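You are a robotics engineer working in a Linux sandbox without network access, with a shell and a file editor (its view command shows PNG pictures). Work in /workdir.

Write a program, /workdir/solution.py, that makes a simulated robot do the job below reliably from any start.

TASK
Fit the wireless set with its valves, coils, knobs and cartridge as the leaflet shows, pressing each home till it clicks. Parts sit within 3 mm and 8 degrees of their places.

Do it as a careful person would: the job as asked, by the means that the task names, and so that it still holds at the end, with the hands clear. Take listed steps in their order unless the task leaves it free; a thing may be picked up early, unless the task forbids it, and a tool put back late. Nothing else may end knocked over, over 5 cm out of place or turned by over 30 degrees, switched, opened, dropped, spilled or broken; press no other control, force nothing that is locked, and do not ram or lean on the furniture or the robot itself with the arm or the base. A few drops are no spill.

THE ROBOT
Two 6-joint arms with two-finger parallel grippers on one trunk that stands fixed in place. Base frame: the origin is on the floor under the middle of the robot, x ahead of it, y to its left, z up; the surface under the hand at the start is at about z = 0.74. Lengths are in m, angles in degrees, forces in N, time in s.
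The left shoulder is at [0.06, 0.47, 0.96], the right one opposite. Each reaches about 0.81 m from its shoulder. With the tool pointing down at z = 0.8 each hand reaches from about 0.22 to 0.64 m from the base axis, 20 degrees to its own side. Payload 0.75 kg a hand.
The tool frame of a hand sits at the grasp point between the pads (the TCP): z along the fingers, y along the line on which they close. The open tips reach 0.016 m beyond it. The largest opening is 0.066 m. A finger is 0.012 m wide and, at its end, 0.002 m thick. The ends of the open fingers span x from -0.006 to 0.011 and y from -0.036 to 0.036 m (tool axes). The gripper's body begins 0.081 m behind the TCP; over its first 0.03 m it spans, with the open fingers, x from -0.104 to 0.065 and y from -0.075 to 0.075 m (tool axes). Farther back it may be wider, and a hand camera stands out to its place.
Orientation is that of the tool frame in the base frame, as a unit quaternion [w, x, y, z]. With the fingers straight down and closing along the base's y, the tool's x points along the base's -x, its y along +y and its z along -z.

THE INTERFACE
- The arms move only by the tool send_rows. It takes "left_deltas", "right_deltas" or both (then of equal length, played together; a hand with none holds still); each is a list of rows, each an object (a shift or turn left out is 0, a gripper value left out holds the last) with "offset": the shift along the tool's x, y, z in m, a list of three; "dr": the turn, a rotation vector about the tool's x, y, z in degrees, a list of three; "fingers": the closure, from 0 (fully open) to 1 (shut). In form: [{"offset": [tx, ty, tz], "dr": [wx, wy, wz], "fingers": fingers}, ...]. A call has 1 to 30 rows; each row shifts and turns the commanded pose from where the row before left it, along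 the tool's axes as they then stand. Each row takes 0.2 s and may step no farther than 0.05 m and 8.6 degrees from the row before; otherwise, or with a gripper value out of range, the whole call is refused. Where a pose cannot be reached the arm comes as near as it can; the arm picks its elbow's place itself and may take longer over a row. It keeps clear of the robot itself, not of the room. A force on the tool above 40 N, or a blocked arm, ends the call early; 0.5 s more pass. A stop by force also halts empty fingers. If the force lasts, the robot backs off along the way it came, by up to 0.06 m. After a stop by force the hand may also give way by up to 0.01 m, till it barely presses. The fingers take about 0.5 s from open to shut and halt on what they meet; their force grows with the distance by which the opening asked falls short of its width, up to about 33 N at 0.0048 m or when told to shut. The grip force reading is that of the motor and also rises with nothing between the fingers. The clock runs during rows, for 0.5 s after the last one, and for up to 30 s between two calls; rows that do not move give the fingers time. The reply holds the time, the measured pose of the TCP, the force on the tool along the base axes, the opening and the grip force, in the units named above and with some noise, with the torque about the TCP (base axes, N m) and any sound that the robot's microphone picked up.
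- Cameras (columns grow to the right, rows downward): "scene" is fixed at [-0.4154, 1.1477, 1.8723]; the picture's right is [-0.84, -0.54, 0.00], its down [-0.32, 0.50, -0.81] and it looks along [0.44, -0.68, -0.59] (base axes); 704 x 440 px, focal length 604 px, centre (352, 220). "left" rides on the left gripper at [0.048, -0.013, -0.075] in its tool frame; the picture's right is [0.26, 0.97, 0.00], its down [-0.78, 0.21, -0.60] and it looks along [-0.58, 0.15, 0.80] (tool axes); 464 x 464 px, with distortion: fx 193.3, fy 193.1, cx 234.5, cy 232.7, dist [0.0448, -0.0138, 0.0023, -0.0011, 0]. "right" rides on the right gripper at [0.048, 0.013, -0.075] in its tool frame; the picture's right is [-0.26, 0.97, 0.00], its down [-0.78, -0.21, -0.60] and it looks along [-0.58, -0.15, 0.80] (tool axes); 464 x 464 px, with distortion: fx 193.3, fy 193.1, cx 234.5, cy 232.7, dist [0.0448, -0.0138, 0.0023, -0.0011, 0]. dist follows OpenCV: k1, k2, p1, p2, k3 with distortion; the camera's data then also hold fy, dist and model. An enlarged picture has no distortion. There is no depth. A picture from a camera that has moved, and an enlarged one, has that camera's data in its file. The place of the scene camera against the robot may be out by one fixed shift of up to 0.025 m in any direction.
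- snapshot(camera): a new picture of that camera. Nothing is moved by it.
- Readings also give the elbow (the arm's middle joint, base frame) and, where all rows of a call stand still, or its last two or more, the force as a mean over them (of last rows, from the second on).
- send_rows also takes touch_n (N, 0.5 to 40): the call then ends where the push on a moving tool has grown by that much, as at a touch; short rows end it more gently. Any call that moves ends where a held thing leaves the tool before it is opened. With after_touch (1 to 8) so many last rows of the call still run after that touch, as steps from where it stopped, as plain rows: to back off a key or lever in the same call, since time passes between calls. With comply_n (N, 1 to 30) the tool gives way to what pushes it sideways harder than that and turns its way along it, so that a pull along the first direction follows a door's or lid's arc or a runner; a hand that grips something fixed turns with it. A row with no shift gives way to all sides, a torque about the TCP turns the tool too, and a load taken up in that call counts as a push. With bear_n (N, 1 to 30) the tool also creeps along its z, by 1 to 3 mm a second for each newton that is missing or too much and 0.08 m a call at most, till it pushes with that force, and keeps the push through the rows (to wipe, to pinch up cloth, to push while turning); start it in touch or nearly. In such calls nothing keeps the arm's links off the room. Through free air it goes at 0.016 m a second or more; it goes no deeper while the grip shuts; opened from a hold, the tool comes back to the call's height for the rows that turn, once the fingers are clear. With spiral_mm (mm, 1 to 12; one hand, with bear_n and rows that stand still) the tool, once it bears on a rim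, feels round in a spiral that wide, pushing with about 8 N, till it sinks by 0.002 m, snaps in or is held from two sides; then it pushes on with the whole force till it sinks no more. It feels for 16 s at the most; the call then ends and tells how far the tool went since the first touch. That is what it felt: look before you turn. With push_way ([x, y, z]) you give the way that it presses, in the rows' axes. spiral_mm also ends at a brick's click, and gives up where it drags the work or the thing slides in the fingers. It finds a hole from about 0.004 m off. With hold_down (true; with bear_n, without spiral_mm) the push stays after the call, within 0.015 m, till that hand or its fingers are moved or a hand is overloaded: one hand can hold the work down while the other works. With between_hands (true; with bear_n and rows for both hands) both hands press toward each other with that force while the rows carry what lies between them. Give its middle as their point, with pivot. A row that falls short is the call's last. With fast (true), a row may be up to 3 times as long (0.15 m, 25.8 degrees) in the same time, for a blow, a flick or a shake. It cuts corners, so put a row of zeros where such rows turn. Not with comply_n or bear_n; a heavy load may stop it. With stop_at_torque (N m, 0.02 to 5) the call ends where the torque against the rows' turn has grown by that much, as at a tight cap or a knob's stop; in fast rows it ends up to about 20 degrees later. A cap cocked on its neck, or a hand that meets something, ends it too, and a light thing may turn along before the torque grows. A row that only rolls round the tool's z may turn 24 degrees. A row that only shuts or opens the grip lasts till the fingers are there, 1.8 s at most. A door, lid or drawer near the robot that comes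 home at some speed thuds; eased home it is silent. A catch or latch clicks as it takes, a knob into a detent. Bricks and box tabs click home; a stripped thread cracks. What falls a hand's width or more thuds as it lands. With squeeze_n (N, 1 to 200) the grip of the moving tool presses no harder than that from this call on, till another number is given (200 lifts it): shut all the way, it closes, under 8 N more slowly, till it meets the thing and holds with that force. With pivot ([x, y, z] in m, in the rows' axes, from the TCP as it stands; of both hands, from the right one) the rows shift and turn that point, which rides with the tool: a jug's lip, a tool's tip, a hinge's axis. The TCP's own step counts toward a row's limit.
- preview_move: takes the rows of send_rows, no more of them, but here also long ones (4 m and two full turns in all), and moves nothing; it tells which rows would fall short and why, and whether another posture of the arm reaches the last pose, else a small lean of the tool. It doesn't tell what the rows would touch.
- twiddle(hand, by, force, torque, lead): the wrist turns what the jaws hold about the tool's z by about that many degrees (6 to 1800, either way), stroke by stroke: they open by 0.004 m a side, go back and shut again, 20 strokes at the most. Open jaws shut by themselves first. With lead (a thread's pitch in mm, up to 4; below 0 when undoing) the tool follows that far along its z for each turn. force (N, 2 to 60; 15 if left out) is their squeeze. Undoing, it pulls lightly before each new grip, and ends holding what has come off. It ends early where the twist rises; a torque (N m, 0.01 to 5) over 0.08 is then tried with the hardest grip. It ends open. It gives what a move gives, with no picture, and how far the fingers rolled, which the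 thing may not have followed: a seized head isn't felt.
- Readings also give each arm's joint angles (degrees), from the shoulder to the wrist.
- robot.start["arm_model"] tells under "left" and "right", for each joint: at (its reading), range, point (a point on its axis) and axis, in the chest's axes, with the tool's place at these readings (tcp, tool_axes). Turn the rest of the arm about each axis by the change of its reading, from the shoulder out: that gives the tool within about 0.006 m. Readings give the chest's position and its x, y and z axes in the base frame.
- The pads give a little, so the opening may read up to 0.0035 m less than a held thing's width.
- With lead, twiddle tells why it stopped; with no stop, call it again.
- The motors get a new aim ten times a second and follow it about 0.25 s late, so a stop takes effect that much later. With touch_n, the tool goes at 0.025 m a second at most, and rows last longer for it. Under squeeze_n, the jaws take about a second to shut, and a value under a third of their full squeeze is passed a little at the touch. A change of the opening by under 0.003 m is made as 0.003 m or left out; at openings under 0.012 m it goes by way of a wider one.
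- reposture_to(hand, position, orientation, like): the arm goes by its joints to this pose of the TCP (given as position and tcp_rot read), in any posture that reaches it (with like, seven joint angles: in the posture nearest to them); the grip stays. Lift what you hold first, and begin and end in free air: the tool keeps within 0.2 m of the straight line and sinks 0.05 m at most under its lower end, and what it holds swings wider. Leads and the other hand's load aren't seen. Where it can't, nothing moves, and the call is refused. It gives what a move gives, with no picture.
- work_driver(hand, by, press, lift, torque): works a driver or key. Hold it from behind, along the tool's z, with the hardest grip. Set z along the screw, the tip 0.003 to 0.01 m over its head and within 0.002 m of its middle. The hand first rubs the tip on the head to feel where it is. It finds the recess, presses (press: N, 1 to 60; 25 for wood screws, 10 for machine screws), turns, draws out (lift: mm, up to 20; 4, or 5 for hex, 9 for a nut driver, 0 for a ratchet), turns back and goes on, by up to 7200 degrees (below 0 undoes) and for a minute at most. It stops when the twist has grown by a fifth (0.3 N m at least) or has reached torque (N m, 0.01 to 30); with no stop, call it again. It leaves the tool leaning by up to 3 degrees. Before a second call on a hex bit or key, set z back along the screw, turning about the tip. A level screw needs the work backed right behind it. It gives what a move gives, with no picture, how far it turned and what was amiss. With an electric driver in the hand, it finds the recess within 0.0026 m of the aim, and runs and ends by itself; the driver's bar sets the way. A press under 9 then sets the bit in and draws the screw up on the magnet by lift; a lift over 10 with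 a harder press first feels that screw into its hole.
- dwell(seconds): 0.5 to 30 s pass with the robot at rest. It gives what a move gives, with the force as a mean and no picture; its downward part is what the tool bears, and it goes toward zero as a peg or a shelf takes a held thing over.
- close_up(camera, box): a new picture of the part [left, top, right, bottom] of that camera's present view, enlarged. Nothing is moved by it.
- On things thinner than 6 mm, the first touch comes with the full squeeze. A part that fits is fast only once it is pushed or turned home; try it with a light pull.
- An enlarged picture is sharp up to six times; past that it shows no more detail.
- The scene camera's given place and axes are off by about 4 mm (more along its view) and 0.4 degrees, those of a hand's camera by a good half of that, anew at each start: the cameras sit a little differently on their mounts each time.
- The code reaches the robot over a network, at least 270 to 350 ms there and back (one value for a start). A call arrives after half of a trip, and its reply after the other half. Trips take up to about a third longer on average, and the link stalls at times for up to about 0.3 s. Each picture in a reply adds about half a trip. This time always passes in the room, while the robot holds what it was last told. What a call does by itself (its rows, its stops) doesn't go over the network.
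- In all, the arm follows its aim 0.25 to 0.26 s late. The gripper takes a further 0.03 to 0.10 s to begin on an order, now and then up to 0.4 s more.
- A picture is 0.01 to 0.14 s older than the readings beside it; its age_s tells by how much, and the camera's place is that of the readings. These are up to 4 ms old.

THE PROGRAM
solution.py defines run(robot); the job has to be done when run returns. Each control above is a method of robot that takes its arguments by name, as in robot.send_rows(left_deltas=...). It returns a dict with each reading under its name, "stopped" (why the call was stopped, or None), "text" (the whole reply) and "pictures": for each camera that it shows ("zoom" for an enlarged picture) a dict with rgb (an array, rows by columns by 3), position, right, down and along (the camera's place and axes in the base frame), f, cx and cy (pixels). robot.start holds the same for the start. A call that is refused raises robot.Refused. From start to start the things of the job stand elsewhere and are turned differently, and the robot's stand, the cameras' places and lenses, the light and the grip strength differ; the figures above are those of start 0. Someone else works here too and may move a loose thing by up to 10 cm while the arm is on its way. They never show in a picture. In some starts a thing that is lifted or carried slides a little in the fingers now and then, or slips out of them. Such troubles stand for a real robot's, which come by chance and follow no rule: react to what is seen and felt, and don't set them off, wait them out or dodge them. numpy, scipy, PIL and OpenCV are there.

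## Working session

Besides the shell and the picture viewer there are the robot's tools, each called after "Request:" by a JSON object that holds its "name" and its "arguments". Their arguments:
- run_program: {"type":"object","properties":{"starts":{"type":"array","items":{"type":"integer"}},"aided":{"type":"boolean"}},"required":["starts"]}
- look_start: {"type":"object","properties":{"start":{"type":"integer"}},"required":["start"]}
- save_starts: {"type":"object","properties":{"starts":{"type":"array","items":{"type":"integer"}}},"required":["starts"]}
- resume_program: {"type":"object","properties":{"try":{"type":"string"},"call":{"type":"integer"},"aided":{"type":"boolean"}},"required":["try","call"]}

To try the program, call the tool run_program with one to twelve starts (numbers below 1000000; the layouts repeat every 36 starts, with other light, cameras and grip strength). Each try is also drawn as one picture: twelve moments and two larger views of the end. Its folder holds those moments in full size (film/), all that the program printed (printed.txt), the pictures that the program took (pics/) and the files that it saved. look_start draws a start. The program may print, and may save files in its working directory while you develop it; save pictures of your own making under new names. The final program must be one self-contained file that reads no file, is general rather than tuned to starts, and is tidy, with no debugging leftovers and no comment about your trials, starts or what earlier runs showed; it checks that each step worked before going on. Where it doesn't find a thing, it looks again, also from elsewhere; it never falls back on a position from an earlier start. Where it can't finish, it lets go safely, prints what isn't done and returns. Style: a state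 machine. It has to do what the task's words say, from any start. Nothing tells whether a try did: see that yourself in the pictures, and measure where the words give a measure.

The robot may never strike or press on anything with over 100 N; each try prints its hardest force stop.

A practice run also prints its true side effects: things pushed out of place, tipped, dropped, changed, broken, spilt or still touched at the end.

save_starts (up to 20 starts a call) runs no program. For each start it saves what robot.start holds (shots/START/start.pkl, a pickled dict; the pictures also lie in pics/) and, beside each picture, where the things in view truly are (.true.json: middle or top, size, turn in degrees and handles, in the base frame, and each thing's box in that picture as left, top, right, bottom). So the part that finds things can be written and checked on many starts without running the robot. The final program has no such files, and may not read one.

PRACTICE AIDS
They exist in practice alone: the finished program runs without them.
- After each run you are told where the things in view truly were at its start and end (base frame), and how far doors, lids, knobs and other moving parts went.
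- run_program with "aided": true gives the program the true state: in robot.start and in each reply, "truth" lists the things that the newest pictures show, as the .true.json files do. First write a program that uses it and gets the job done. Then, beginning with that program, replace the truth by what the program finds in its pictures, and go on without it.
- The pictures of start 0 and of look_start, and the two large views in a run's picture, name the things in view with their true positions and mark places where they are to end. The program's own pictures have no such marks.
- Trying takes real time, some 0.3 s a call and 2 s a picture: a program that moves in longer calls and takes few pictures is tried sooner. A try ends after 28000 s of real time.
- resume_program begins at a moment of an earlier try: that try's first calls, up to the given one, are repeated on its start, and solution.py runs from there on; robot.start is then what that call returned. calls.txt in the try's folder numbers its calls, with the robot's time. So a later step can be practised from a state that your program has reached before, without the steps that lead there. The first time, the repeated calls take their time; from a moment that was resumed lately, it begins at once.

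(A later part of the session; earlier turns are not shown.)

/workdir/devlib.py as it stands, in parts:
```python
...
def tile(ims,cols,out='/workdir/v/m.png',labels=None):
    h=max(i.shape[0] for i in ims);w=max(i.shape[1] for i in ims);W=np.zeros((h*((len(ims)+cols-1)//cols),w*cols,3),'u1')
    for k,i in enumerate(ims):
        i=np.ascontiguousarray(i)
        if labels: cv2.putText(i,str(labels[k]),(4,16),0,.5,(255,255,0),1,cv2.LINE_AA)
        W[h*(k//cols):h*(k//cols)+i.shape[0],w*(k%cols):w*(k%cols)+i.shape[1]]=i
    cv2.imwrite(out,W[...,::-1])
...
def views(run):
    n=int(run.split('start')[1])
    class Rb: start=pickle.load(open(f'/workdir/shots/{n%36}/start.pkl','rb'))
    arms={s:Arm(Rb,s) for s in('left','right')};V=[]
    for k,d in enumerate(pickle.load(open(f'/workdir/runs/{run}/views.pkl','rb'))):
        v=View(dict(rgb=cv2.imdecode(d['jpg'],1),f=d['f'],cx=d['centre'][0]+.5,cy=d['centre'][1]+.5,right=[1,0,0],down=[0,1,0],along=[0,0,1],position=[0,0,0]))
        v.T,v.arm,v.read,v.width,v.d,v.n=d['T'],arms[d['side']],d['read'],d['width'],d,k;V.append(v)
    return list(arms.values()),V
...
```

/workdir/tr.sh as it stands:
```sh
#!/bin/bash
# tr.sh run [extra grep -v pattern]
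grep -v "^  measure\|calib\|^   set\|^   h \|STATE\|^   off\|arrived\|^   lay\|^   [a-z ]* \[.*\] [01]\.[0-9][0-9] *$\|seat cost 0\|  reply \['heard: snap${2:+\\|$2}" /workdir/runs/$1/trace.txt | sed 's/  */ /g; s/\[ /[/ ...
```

```bash
cd /workdir && ./tr.sh 030_start1 | head -230; cat devlib.py ed.py
```

```text
bounds [177.5 830. -750. 557.5] 
MOVE cartridge right 0.8 [358.3 -429.5 744.8] 
 grip right 0.7 opening 29 tilt 2 True
at grip [0.3 -0.2 -1.5 0. 0.3 -0. ] [1.8 -0.2 2.9]
width 10.6 11.0
held 85 [-0.5 -0.1 1.1 -0. -1.4 0.3] merit 0.58
held 86 [-0.1 -0.1 0.4 0.1 -0.4 -0.1] merit 0.57
 ENTRY cartridge 1 [-0.1 0.9 -0.9] aside [0. 1.3 0. ] bias [0. 0. 0.]
 ENTRY cartridge 2 [-0.3 -0. -1.3] aside [-0.1 0.6 0. ] bias [-0.1 -0.2 -0.4]
 press 7 [0.1 0.1 -0. ] [0.4 1. 6. ]
 press 10 [0. 0.2 -0.9] [-0.5 0. 7.2]
 press 13 [0.1 0.2 -1. ] [1.7 2.9 12.2]
 press 16 [0.2 0.2 -1.6] [-0.3 0. 13.7]
 press 19 [-0.1 0.2 -4.5] [1.6 1.9 14.5]
 PRESSED height 4.0 tilt 1.9 slid 2.4 []
 press 7 [0. 0. -0.1] [-0.5 -1. 6.3]
 press 10 [-0.1 0.1 -0.1] [-1.8 -2. 7.8]
 press 13 [-0.1 0.1 -0.2] [0.4 -0.1 11.1]
 press 16 [-0.1 0.1 -0.2] [-1.3 -2. 13.4]
 press 19 [-0.1 0.2 -0.3] [0.7 1. 17.9]
 press 22 [-0.1 0.2 -0.3] [-0.5 -0.7 19.8]
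 press 25 [-0.1 0.2 -0.4] [2.3 1.8 21.7]
 PRESSED height 4.2 tilt 2.0 slid 2.8 []
 press 7 [-0. 0.1 -0.1] [-0.4 -0.2 5.5]
 press 10 [-0. 0.1 -0.1] [-0.8 -1. 8.2]
 press 13 [0. 0.1 -0.1] [-2.2 -2.8 10.6]
 press 16 [-0. 0.2 -0.2] [-2.2 -2.7 14.1]
 press 19 [-0. 0.2 -0.2] [-2.1 -2.8 16.6]
 press 22 [-0. 0.3 -0.3] [-2.3 -3.5 18.7]
 press 25 [-0. 0.3 -0.4] [-1.4 -1.8 20.9]
 PRESSED height 4.2 tilt 1.8 slid 3.0 []
 press 7 [0. 0.1 -0.1] [-3.5 -4.3 3.9]
 press 10 [0.1 0.1 -0.1] [-2.8 -3.6 7.6]
 press 13 [0.1 0.1 -0.2] [-2.2 -3.2 10.3]
 press 16 [0.1 0.2 -0.3] [-2.9 -3.8 13.6]
 press 19 [0. 0.3 -0.3] [-1.4 -2.1 16.2]
 press 22 [-0. 0.4 -0.4] [-1.8 -2.6 18.7]
 press 25 [0.1 0.2 -0.3] [-1. -1.7 21. ]
 PRESSED height 4.4 tilt 1.9 slid 3.3 []
 CHECK cartridge 110 [-0.2 -0.2 2.9 0.2 0.3 -0.9] merit 0.63 clicked False
 CHECK cartridge 112 [-0.2 0.1 5.4 0.1 0.1 -1. ] merit 0.67 clicked False
 press 7 [-0.3 -0.1 -1.1] [-1.2 -1.3 7.7]
 press 10 [-0.3 -0.1 -1.2] [-0. 0.4 13.1]
 press 13 [-0.3 -0. -1.3] [2. 2.1 15.9]
 press 16 [-0.2 -0.1 -1.4] [2.3 3.3 18. ]
 press 19 [-0.3 -0. -1.5] [2.8 3.5 20.8]
 press 22 [-0.3 0.1 -1.4] [1.8 2.7 22.8]
 press 25 [-0.1 -0.5 -2.9] [2.9 2.8 24.4]
 CHECK cartridge 114 [-0.1 -0.1 3.7 0. -0.3 -0.6] merit 0.76 clicked True
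 CHECK cartridge 116 [-0.1 0. 3.4 0.1 -0.2 -0.8] merit 0.78 clicked True
MOVE knob left 0.0 [292.6 251.2 752. ] 
 grip left 0.0 opening 48 tilt 10 True
at grip [-0.4 0.7 0.4 -0.3 0.2 0.2] [-2.3 4.1 3.7]
width 29.2 30.5
held 132 [0.1 0.2 -0. 0.2 0.4 0.1] merit 0.86
held 133 [0. 0. 0.1 -0.1 0.4 -0.1] merit 0.88
 ENTRY knob 1 [-0.1 0.4 -3.9] aside [-1.3 2.9 0. ] bias [0. 0. 0.]
 press 7 [-0.2 0.1 -5.3] [-0.7 -0.1 2.5]
 PRESSED height 5.4 tilt 0.4 slid 0.0 []
 press 7 [0.2 0.1 -4.9] [-1.3 0.9 2.5]
 PRESSED height 1.0 tilt 0.7 slid 0.0 []
 press 7 [0.1 0. -0.9] [-1. 0.3 8. ]
 press 10 [0.2 -0.1 -1. ] [-0.9 0.6 12.4]
 press 13 [0.2 -0.2 -1.1] [-1.8 1.5 14.9]
 press 16 [0.4 -0.6 -1.3] [1.1 -1.6 18.5]
 press 19 [0.2 -0.4 -1.5] [-2.6 2.9 19.9]
 press 22 [-0.2 -0.3 -2.2] [0.1 -0.2 23.4]
 PRESSED height -1.0 tilt 0.9 slid 0.1 ['heard: snap']
 CHECK knob 149 [0. -0.1 0. -0.2 0.1 -0.3] merit 0.88 clicked True
MOVE knob left 0.6 [427.1 327.6 754. ] 
 grip left 0.6 opening 48 tilt 40 True
TROUBLE the knob has moved
MOVE knob left 0.6 [422.4 329.8 751.7] 
MOVE knob left 0.6 [405. 428.4 753.5] 
MOVE knob left 0.6 [403.8 426. 752.7] 
 grip left 0.6 opening 48 tilt 40 True
at grip [-0.4 -0. 0.2 0.5 0.2 0.6] [-4.2 2.5 5.7]
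width 29.2 30.5
held 177 [-0.3 -1.9 -0.1 0.1 -0.1 1. ] merit 0.72
held 178 [0.1 0. 0. 0. 0.1 -0. ] merit 0.86
TROUBLE the set is not where it was
held 183 [0. 0. -0. -0. 0. -0.1] merit 0.81
 ENTRY knob 2 [0.6 -0. -3.2] aside [-3.1 4.6 0. ] bias [0. 0. 0.]
 press 7 [-0.1 -0.2 -3.2] [1.3 -1.9 5.8]
 PRESSED height 6.7 tilt 0.4 slid 0.1 []
 press 7 [-0.3 0.2 -4.6] [2.8 -4.6 4. ]
 PRESSED height 2.1 tilt 0.7 slid 0.1 []
 press 7 [-0.3 0.3 -1.6] [-2.5 5.8 8.6]
 press 10 [-0.2 -0.3 -1.9] [2. -3.9 12.4]
 press 13 [0. -0.5 -2.1] [1.8 -2.9 15.9]
 PRESSED height 0.8 tilt 1.0 slid 0.1 []
 press 7 [-0.1 -0.1 -0. ] [0.5 -0.8 10.7]
 press 10 [-0.1 -0.1 -0.2] [-0.1 1. 12.4]
 press 13 [-0.5 0.1 -1. ] [-0.5 1.5 15.2]
 PRESSED height -0.3 tilt 0.4 slid 0.1 ['heard: snap']
 CHECK knob 199 [-0. -0.6 -0.5 0.4 -0.1 -13.3] merit 0.89 clicked True
MOVE green coil left 2.0 [271.1 329.7 751. ] transfer
 grip left 2.0 opening 66 tilt 19 True
at grip [-1.2 -0.6 -0.5 0.9 -1.2 -0.6] [1.6 0. 3. ]
width 50.9 51.0
held 211 [-1.1 0.2 -0.4 0. -0.5 -3.2] merit 0.88
held 212 [-0.2 -0.4 0.8 0.7 2. 1.4] merit 0.86
MOVE green coil left 0.0 [273.9 346. 750.2] 
 grip left 0.0 opening 66 tilt 41 True
at grip [0. -0.7 0.5 0.2 -0.1 -0.6] [-2.9 -0.9 4.1]
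width 50.6 51.0
held 217 [-0.9 -1.4 1.1 0.2 -3.8 -0.7] merit 0.82
held 218 [1.6 -0.2 1.3 0.7 2.1 -0.3] merit 0.77
 ENTRY green coil 1 [-0.6 1.4 -4.5] aside [-1.5 7.2 0. ] bias [0. 0. 0.]
 press 7 [0.2 0.3 -4.9] [4.5 -3.6 4.3]
 PRESSED height 2.7 tilt 1.2 slid 0.2 []
 press 7 [0.2 -0.1 -0.6] [-1.5 0.9 7.9]
 press 10 [0.1 -0.5 -0.8] [1.3 0.4 11.9]
 press 13 [0.4 -0.6 -1. ] [1.2 0.6 15.3]
 press 16 [0.1 -2. -1.8] [-0.8 -0.1 15.2]
 PRESSED height 0.8 tilt 0.5 slid 0.4 ['heard: snap']
 CHECK green coil 232 [-0.9 0.2 1.5 -0.2 0.1 0.8] merit 0.86 clicked True
MOVE red coil left 8.0 [639.5 236.8 751.7] transfer
 grip left 8.6 opening 59 tilt 18 False
 grip left 6.8 opening 59 tilt 18 True
at grip [-1.8 4.5 -4.4 -1.9 -1.7 -0.5] [3.5 -0.5 9. ]
width 52.6 51.0
held 247 [0.6 3. 0.3 -0.7 -0.7 -1.3] merit 0.82
held 248 [-0.5 0.4 1.2 -3.6 -2.5 -1. ] merit 0.81
MOVE red coil left 0.0 [449.3 225.3 750.2] 
 grip left 0.0 opening 66 tilt 41 True
at grip [-0. -0.6 0.4 -0.3 0.5 -0.2] [-3. 3.3 3.9]
width 50.6 51.0
held 261 [0.2 -1.2 0.3 -0.9 0.2 0.1] merit 0.79
held 262 [-0.8 -0.1 1. 0.5 -2.4 -0.4] merit 0.78
 ENTRY red coil 1 [-1.1 1.3 -3.6] aside [-1.7 6. 0. ] bias [0. 0. 0.]
 press 7 [0. 0.7 -5.3] [4. -3.4 2.6]
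 PRESSED height 2.3 tilt 0.8 slid 0.0 []
 press 7 [0.2 -0.2 -0.3] [-0.4 0.5 7.6]
 press 10 [0.2 -0.2 -0.5] [-2. 1.6 11.9]
 press 13 [0.3 -0.7 -0.5] [0.1 0.4 14.4]
 press 16 [0.7 -0.8 -0.7] [2. 0. 17.3]
 press 19 [0.4 -0.6 -1.5] [-1.2 1. 18.5]
 PRESSED height 1.1 tilt 0.8 slid 0.2 ['heard: snap']
 CHECK red coil 276 [-0.6 -0. 1.2 -0.1 -0.3 0.4] merit 0.84 clicked True
MOVE valve right 0.7 [311.9 -335.8 756.2] 
 grip right 0.7 opening 56 tilt 10 True
at grip [0.4 -0.2 0.7 -0.3 -0.3 0.1] [-5.4 -1.1 1.8]
width 34.9 38.0
held 286 [1.2 1.2 -1.1 -0.3 -0.1 -0.6] merit 0.88
held 287 [-0.1 0. -0.5 0.5 -0.8 0.4] merit 0.72
TROUBLE the set is not where it was
held 290 [0.1 -0.2 0.3 0.1 0.4 0.2] merit 0.78
TROUBLE the set is not where it was
held 293 [-0.1 0.2 -0. -0.9 -0.2 -0.5] merit 0.80
TROUBLE the set is not where it was
held 296 [0. 0.1 0.3 0.2 0.4 -0.1] merit 0.80
TROUBLE the set is not where it was
held 299 [-0. 0. -0.1 -0.1 -0.1 -0. ] merit 0.81
TROUBLE the set is not where it was
held 304 [0. 0. -0.2 -0.2 0.2 -0. ] merit 0.82
TROUBLE the set is not where it was
held 307 [0. 0. 0.1 0. 0. -0. ] merit 0.80
TROUBLE the set is not where it was
held 310 [-0. -0. -0. -0. 0. 0.] merit 0.80
TROUBLE the set is not where it was
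held 313 [-0. 0. -0.1 0.1 -0.2 -0. ] merit 0.80
TROUBLE the set is not where it was
held 316 [-0. -0.1 0.1 -0.2 0.1 0.1] merit 0.81
TROUBLE the set is not where it was
held 319 [0. 0. 0.1 -0.1 0.1 -0. ] merit 0.79
TROUBLE the set is not where it was
held 322 [-0. 0. 0.1 0.1 0. 0. ] merit 0.82
TROUBLE the set is not where it was
held 325 [0. -0. -0.1 -0.2 0. 0. ] merit 0.81
held 326 [-0. 0.3 -0.4 0.7 0.1 -0.2] merit 0.82
MOVE valve right 1.7 [558.8 -456.4 756.8] 
 grip right 1.4 opening 56 tilt 33 True
at grip [0.1 0.2 0. -0.5 0.2 0.5] [4.5 -2.9 4.3]
width 35.4 38.0
held 341 [-0.2 -0. -1.5 -0. 0.5 -0.7] merit 0.69
held 342 [0.4 0. 0.5 -0.4 -1.7 -0.4] merit 0.81
 ENTRY valve 1 [-1.4 0.2 -0.6] aside [-2.2 0.5 0. ] bias [0. 0. 0.]
 ENTRY valve 2 [-1.4 0.4 0.3] aside [-1. 0.3 0. ] bias [0.4 -0.1 -0.3]
 press 7 [0.3 -0.1 -0.4] [-0.7 0.8 8.9]
 press 10 [0. -0.3 -1.6] [-0.9 -2. 10.2]
 press 13 [-0.1 -0.1 -3.8] [0.4 1. 12.9]
 PRESSED height 7.8 tilt 2.6 slid 0.2 []
 press 7 [0.1 0.1 -0.2] [-1.4 -0.8 8.5]
 press 10 [0.2 0.1 -1. ] [-1. -1.3 11.1]
 press 13 [0.1 0.2 -1.8] [0.1 0.9 13.7]
 press 16 [-0.1 0.3 -2.6] [-0.5 -0.9 15.4]
 PRESSED height 5.9 tilt 2.6 slid 0.2 []
 press 7 [-0.1 0.4 -0.1] [-0.6 -0.1 8.6]
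 press 10 [0.1 0.3 -0.5] [-0.3 1.8 11.3]
 press 13 [0.1 0.3 -1.2] [-1.1 -0.3 14.7]
 press 16 [0.2 0.4 -1.6] [-1.3 -1.3 16.2]
 press 19 [-0.4 0.4 -5.2] [1. 2.7 17.1]
 PRESSED height 2.4 tilt 2.0 slid 0.4 ['heard: snap']
 CHECK valve 366 [-0.1 0. 1.3 -0.3 -0.6 0. ] merit 0.41 clicked True
MOVE valve right 0.1 [579. -307.7 757.4] 
 grip right 0.1 opening 56 tilt 35 True
at grip [2. 0.8 -0.1 1.3 0.4 0.2] [1.2 1.1 3.7]
width 35.6 38.0
held 381 [-0. 1.4 -1.8 0.7 0.8 -0.2] merit 0.69
 reply ['heard: thud', 'stopped in row 8 (right hand): the held thing left the tool; the commanded pose is now the measured one']
TROUBLE the right arm was stopped: stopped in row 8 (right hand): the held thing left the tool; the commanded pose is now the measured one
MOVE valve right 1.5 [274.9 -135. 758. ] 
 grip right 1.5 opening 56 tilt 8 True
at grip [-0.2 -0.3 0.1 -0.2 0.4 0.1] [-2.8 -4.4 2.9]
width 35.8 38.0
held 389 [0.9 -0.6 -1.9 -0.3 0.7 -0.1] merit 0.82
held 390 [-0.1 -0.1 0.5 -0.1 -0.9 -0. ] merit 0.75
TROUBLE the set is not where it was
held 393 [0.2 -0.1 1.1 -0.3 1.1 -0. ] merit 0.81
TROUBLE the set is not where it was
held 396 [0. -0.1 0.4 0.1 0.4 0.1] merit 0.80
TROUBLE the set is not where it was
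held 399 [-0. 0. 0.1 -0.2 0.1 -0.1] merit 0.80
TROUBLE the set is not where it was
held 402 [0. 0.1 0.1 0.1 0.2 -0.1] merit 0.79
TROUBLE the set is not where it was
held 405 [-0.1 -0. -0.5 0.3 -0.6 0. ] merit 0.84
TROUBLE the set is not where it was
held 408 [-0. -0. -0. 0.1 -0.1 -0. ] merit 0.82
TROUBLE the set is not where it was
held 411 [-0. 0. 0.1 -0.2 0. -0.1] merit 0.82
TROUBLE the set is not where it was
held 414 [0.1 -0.1 0.3 -0.3 0.5 0.1] merit 0.81
TROUBLE the set is not where it was
held 417 [0. 0. 0.2 -0.1 0.3 -0. ] merit 0.80
TROUBLE the set is not where it was
held 420 [-0.1 0.1 -0.6 0.3 -0.9 -0.2] merit 0.81
TROUBLE the set is not where it was
held 423 [0.1 -0.2 0.3 -0.1 0.2 0.1] merit 0.80
import sys,pickle,glob,json
sys.path.insert(0,'/workdir/src')
import numpy as np
np.set_printoptions(precision=3,suppress=True,linewidth=170)
for _f in sorted(glob.glob('/workdir/src/[a-h]_*.py')): exec(compile(open(_f).read(),_f,'exec'))
def draw(view,shape,T,others=(),scale=2,im=None):
    if im is None: im=cv2.resize(view.rgb,None,fx=scale,fy=scale,interpolation=cv2.INTER_CUBIC)
    e=Edges(view,shape,T,others)
    if len(e.points)<2: return im
    at,sure=e.search(T,2.5);p=e.pixels(T)
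    for a,b,s in zip(p,at,sure):
        ok=s>.3 and np.linalg.norm(a-b)<1.5
        x,y=((a+.5)*scale).astype(int)
        im[max(y-1,0):y+1,max(x-1,0):x+1]=(0,255,255) if ok else (255,0,255)
    return im
def tile(ims,cols,out='/workdir/v/m.png',labels=None):
    h=max(i.shape[0] for i in ims);w=max(i.shape[1] for i in ims);W=np.zeros((h*((len(ims)+cols-1)//cols),w*cols,3),'u1')
    for k,i in enumerate(ims):
        i=np.ascontiguousarray(i)
        if labels: cv2.putText(i,str(labels[k]),(4,16),0,.5,(255,255,0),1,cv2.LINE_AA)
        W[h*(k//cols):h*(k//cols)+i.shape[0],w*(k%cols):w*(k%cols)+i.shape[1]]=i
    cv2.imwrite(out,W[...,::-1])
def log(run): return pickle.load(open(f'/workdir/runs/{run}/log.pkl','rb'))
def tool_pose(r,s): return pose(Rotation.from_quat(np.roll(r[s+'_tcp_rot'],-1)).as_matrix(),r[s+'_position'])
def truth(n):
    th=[]
    for f in sorted(glob.glob(f'/workdir/shots/{n%36}/pics/*.true.json')):
        for t in json.load(open(f))['things']:
            if not any(t['name']==u['name'] and np.allclose(t['centre'],u['centre'],atol=.003) for u in th): th.append(t)
    return th
def views(run):
    n=int(run.split('start')[1])
    class Rb: start=pickle.load(open(f'/workdir/shots/{n%36}/start.pkl','rb'))
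    arms={s:Arm(Rb,s) for s in('left','right')};V=[]
    for k,d in enumerate(pickle.load(open(f'/workdir/runs/{run}/views.pkl','rb'))):
        v=View(dict(rgb=cv2.imdecode(d['jpg'],1),f=d['f'],cx=d['centre'][0]+.5,cy=d['centre'][1]+.5,right=[1,0,0],down=[0,1,0],along=[0,0,1],position=[0,0,0]))
        v.T,v.arm,v.read,v.width,v.d,v.n=d['T'],arms[d['side']],d['read'],d['width'],d,k;V.append(v)
    return list(arms.values()),V
def hand(v): return (gripper_shape(v.width),v.T@inverse(v.arm.nominal_mount@from_step(v.d['errors'][6:])))
def edit(p,pairs):
    p='/workdir/src/'+p;s=open(p).read()
    for a,b in pairs:
        if isinstance(a,tuple):
            i=s.index(a[0]);j=s.index(a[1],i) if a[1] else len(s);s=s[:i]+b+s[j:]
        else:
            assert a in s,a
            s=s.replace(a,b)
    open(p,'w').write(s)
```

```bash
cd /workdir && grep -n "   set " runs/030_start1/trace.txt | sed 's/  */ /g' | cut -c1-120 | awk 'NR%3==0' | head -60; cat > t1.py <<'E'
from devlib import *
arms,V=views('030_start1')
ims=[];lab=[]
for n in (288,289,391,392,179,180):
    ims.append(cv2.resize(V[n].rgb,(464,464)));lab.append(n)
tile(ims,3,labels=lab)
E
python3 t1.py
```

```text
119: set 91 [-2.9 2.6 0.8 -0.1 0. 0.1] 0.77 330
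132: set 97 [-3. 2.4 1.1 -0.2 0.1 0.1] 0.74 266
156: set 103 [-2.9 2.3 0.8 -0.2 0.1 0. ] 0.79 302
179: set 109 [-2.8 2.1 0.8 -0.3 0.3 0.3] 0.73 397
199: set 115 [-3.2 2.2 0.6 -0.2 0.4 0.2] 0.77 295
235: set 138 [ 1.6 -0.9 2. 0. 0.1 -0.1] 0.86 438
249: set 144 [ 1.1 -1.5 1.5 -0.2 0. -0.3] 0.88 413
317: set 179 [ 1.1 0.8 2.6 0.2 0.2 -0.2] 0.78 402
328: set 184 [ 2. 1.1 2.6 0. -0.3 -0.3] 0.95 523
342: set 190 [ 1.5 -0.3 3.3 0.2 0.3 -0.1] 0.93 127
359: set 196 [ 1.5 0. 3.3 0.4 0.3 -0.3] 0.82 104
413: set 221 [ 0.1 -1.6 -0.8 0.2 0.1 -0.2] 0.78 402
427: set 227 [ 0.2 -1.9 -0.6 0.1 0.2 -0.2] 0.62 350
499: set 263 [-0.8 -3.5 -0. 0.3 -0.1 -0.3] 0.77 456
510: set 269 [-0.1 -4. 0.5 0. 0. -0.4] 0.68 317
527: set 275 [-1.4 -3.5 -0.2 0.1 0.2 -0.3] 0.84 424
560: set 291 [-0.3 1.4 -4.6 -0.3 0.3 -0.3] 0.53 192
570: set 294 [-1.3 1.6 -4.4 -0.4 0.2 -0.1] 0.55 199
587: set 300 [-0.2 1. -4.8 -0.4 0.2 -0.3] 0.62 225
600: set 305 [ 0.1 1.3 -4.8 -0.2 0.1 -0.3] 0.56 193
610: set 308 [-1.1 1.4 -5.1 -0.3 0.2 -0.1] 0.57 194
627: set 314 [-0.4 1.3 -4.8 -0.4 0.3 -0.2] 0.58 200
637: set 317 [-1.9 0.9 -5.2 -0.5 0.3 -0.1] 0.58 210
654: set 323 [-0.6 1.9 -4.4 -0.4 0.3 -0.3] 0.58 199
702: set 345 [-1.5 -0.9 -2.4 -0.3 0. 0.1] 0.88 462
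715: set 351 [-1.3 -1.3 -2.2 -0.9 -0.1 -0.1] 0.84 422
726: set 357 [-1.9 -0.7 -2.1 -0.7 0.1 -0. ] 0.85 387
749: set 363 [-1.6 -0.8 -2. -0.7 0.1 -0. ] 0.90 401
802: set 391 [-0.1 3.6 -2.9 -0.1 -0.1 -0.5] 0.44 155
819: set 397 [-0.1 4.3 -2.9 -0.1 -0.2 -0.6] 0.47 205
829: set 400 [-0.6 4.1 -2.5 -0.2 -0.1 -0.6] 0.48 202
846: set 406 [ 0.5 4.2 -2.6 -0. -0.1 -0.6] 0.48 193
856: set 409 [ 2.2 4.1 -2.2 0.1 -0.2 -0.5] 0.47 200
873: set 415 [-0.1 4.7 -2.5 -0.1 -0.1 -0.6] 0.48 204
883: set 418 [ 0.2 4.5 -2.6 -0.1 -0.1 -0.7] 0.46 194
900: set 424 [ 1.5 3.9 -2.7 0. -0.1 -0.3] 0.49 205
944: set 439 [-0. 0. 0. 0. 0. 0.] 0.00 0
961: set 445 [0. 0. 0. 0. 0. 0.] 0.00 0
971: set 448 [0. 0. 0. 0. 0. 0.] 0.00 0
988: set 454 [0. 0. 0. 0. 0. 0.] 0.00 0
998: set 457 [0. 0. 0. 0. 0. 0.] 0.00 0
1015: set 463 [0. 0. 0. 0. 0. 0.] 0.00 0
1025: set 466 [0. 0. 0. 0. 0. 0.] 0.00 0
```

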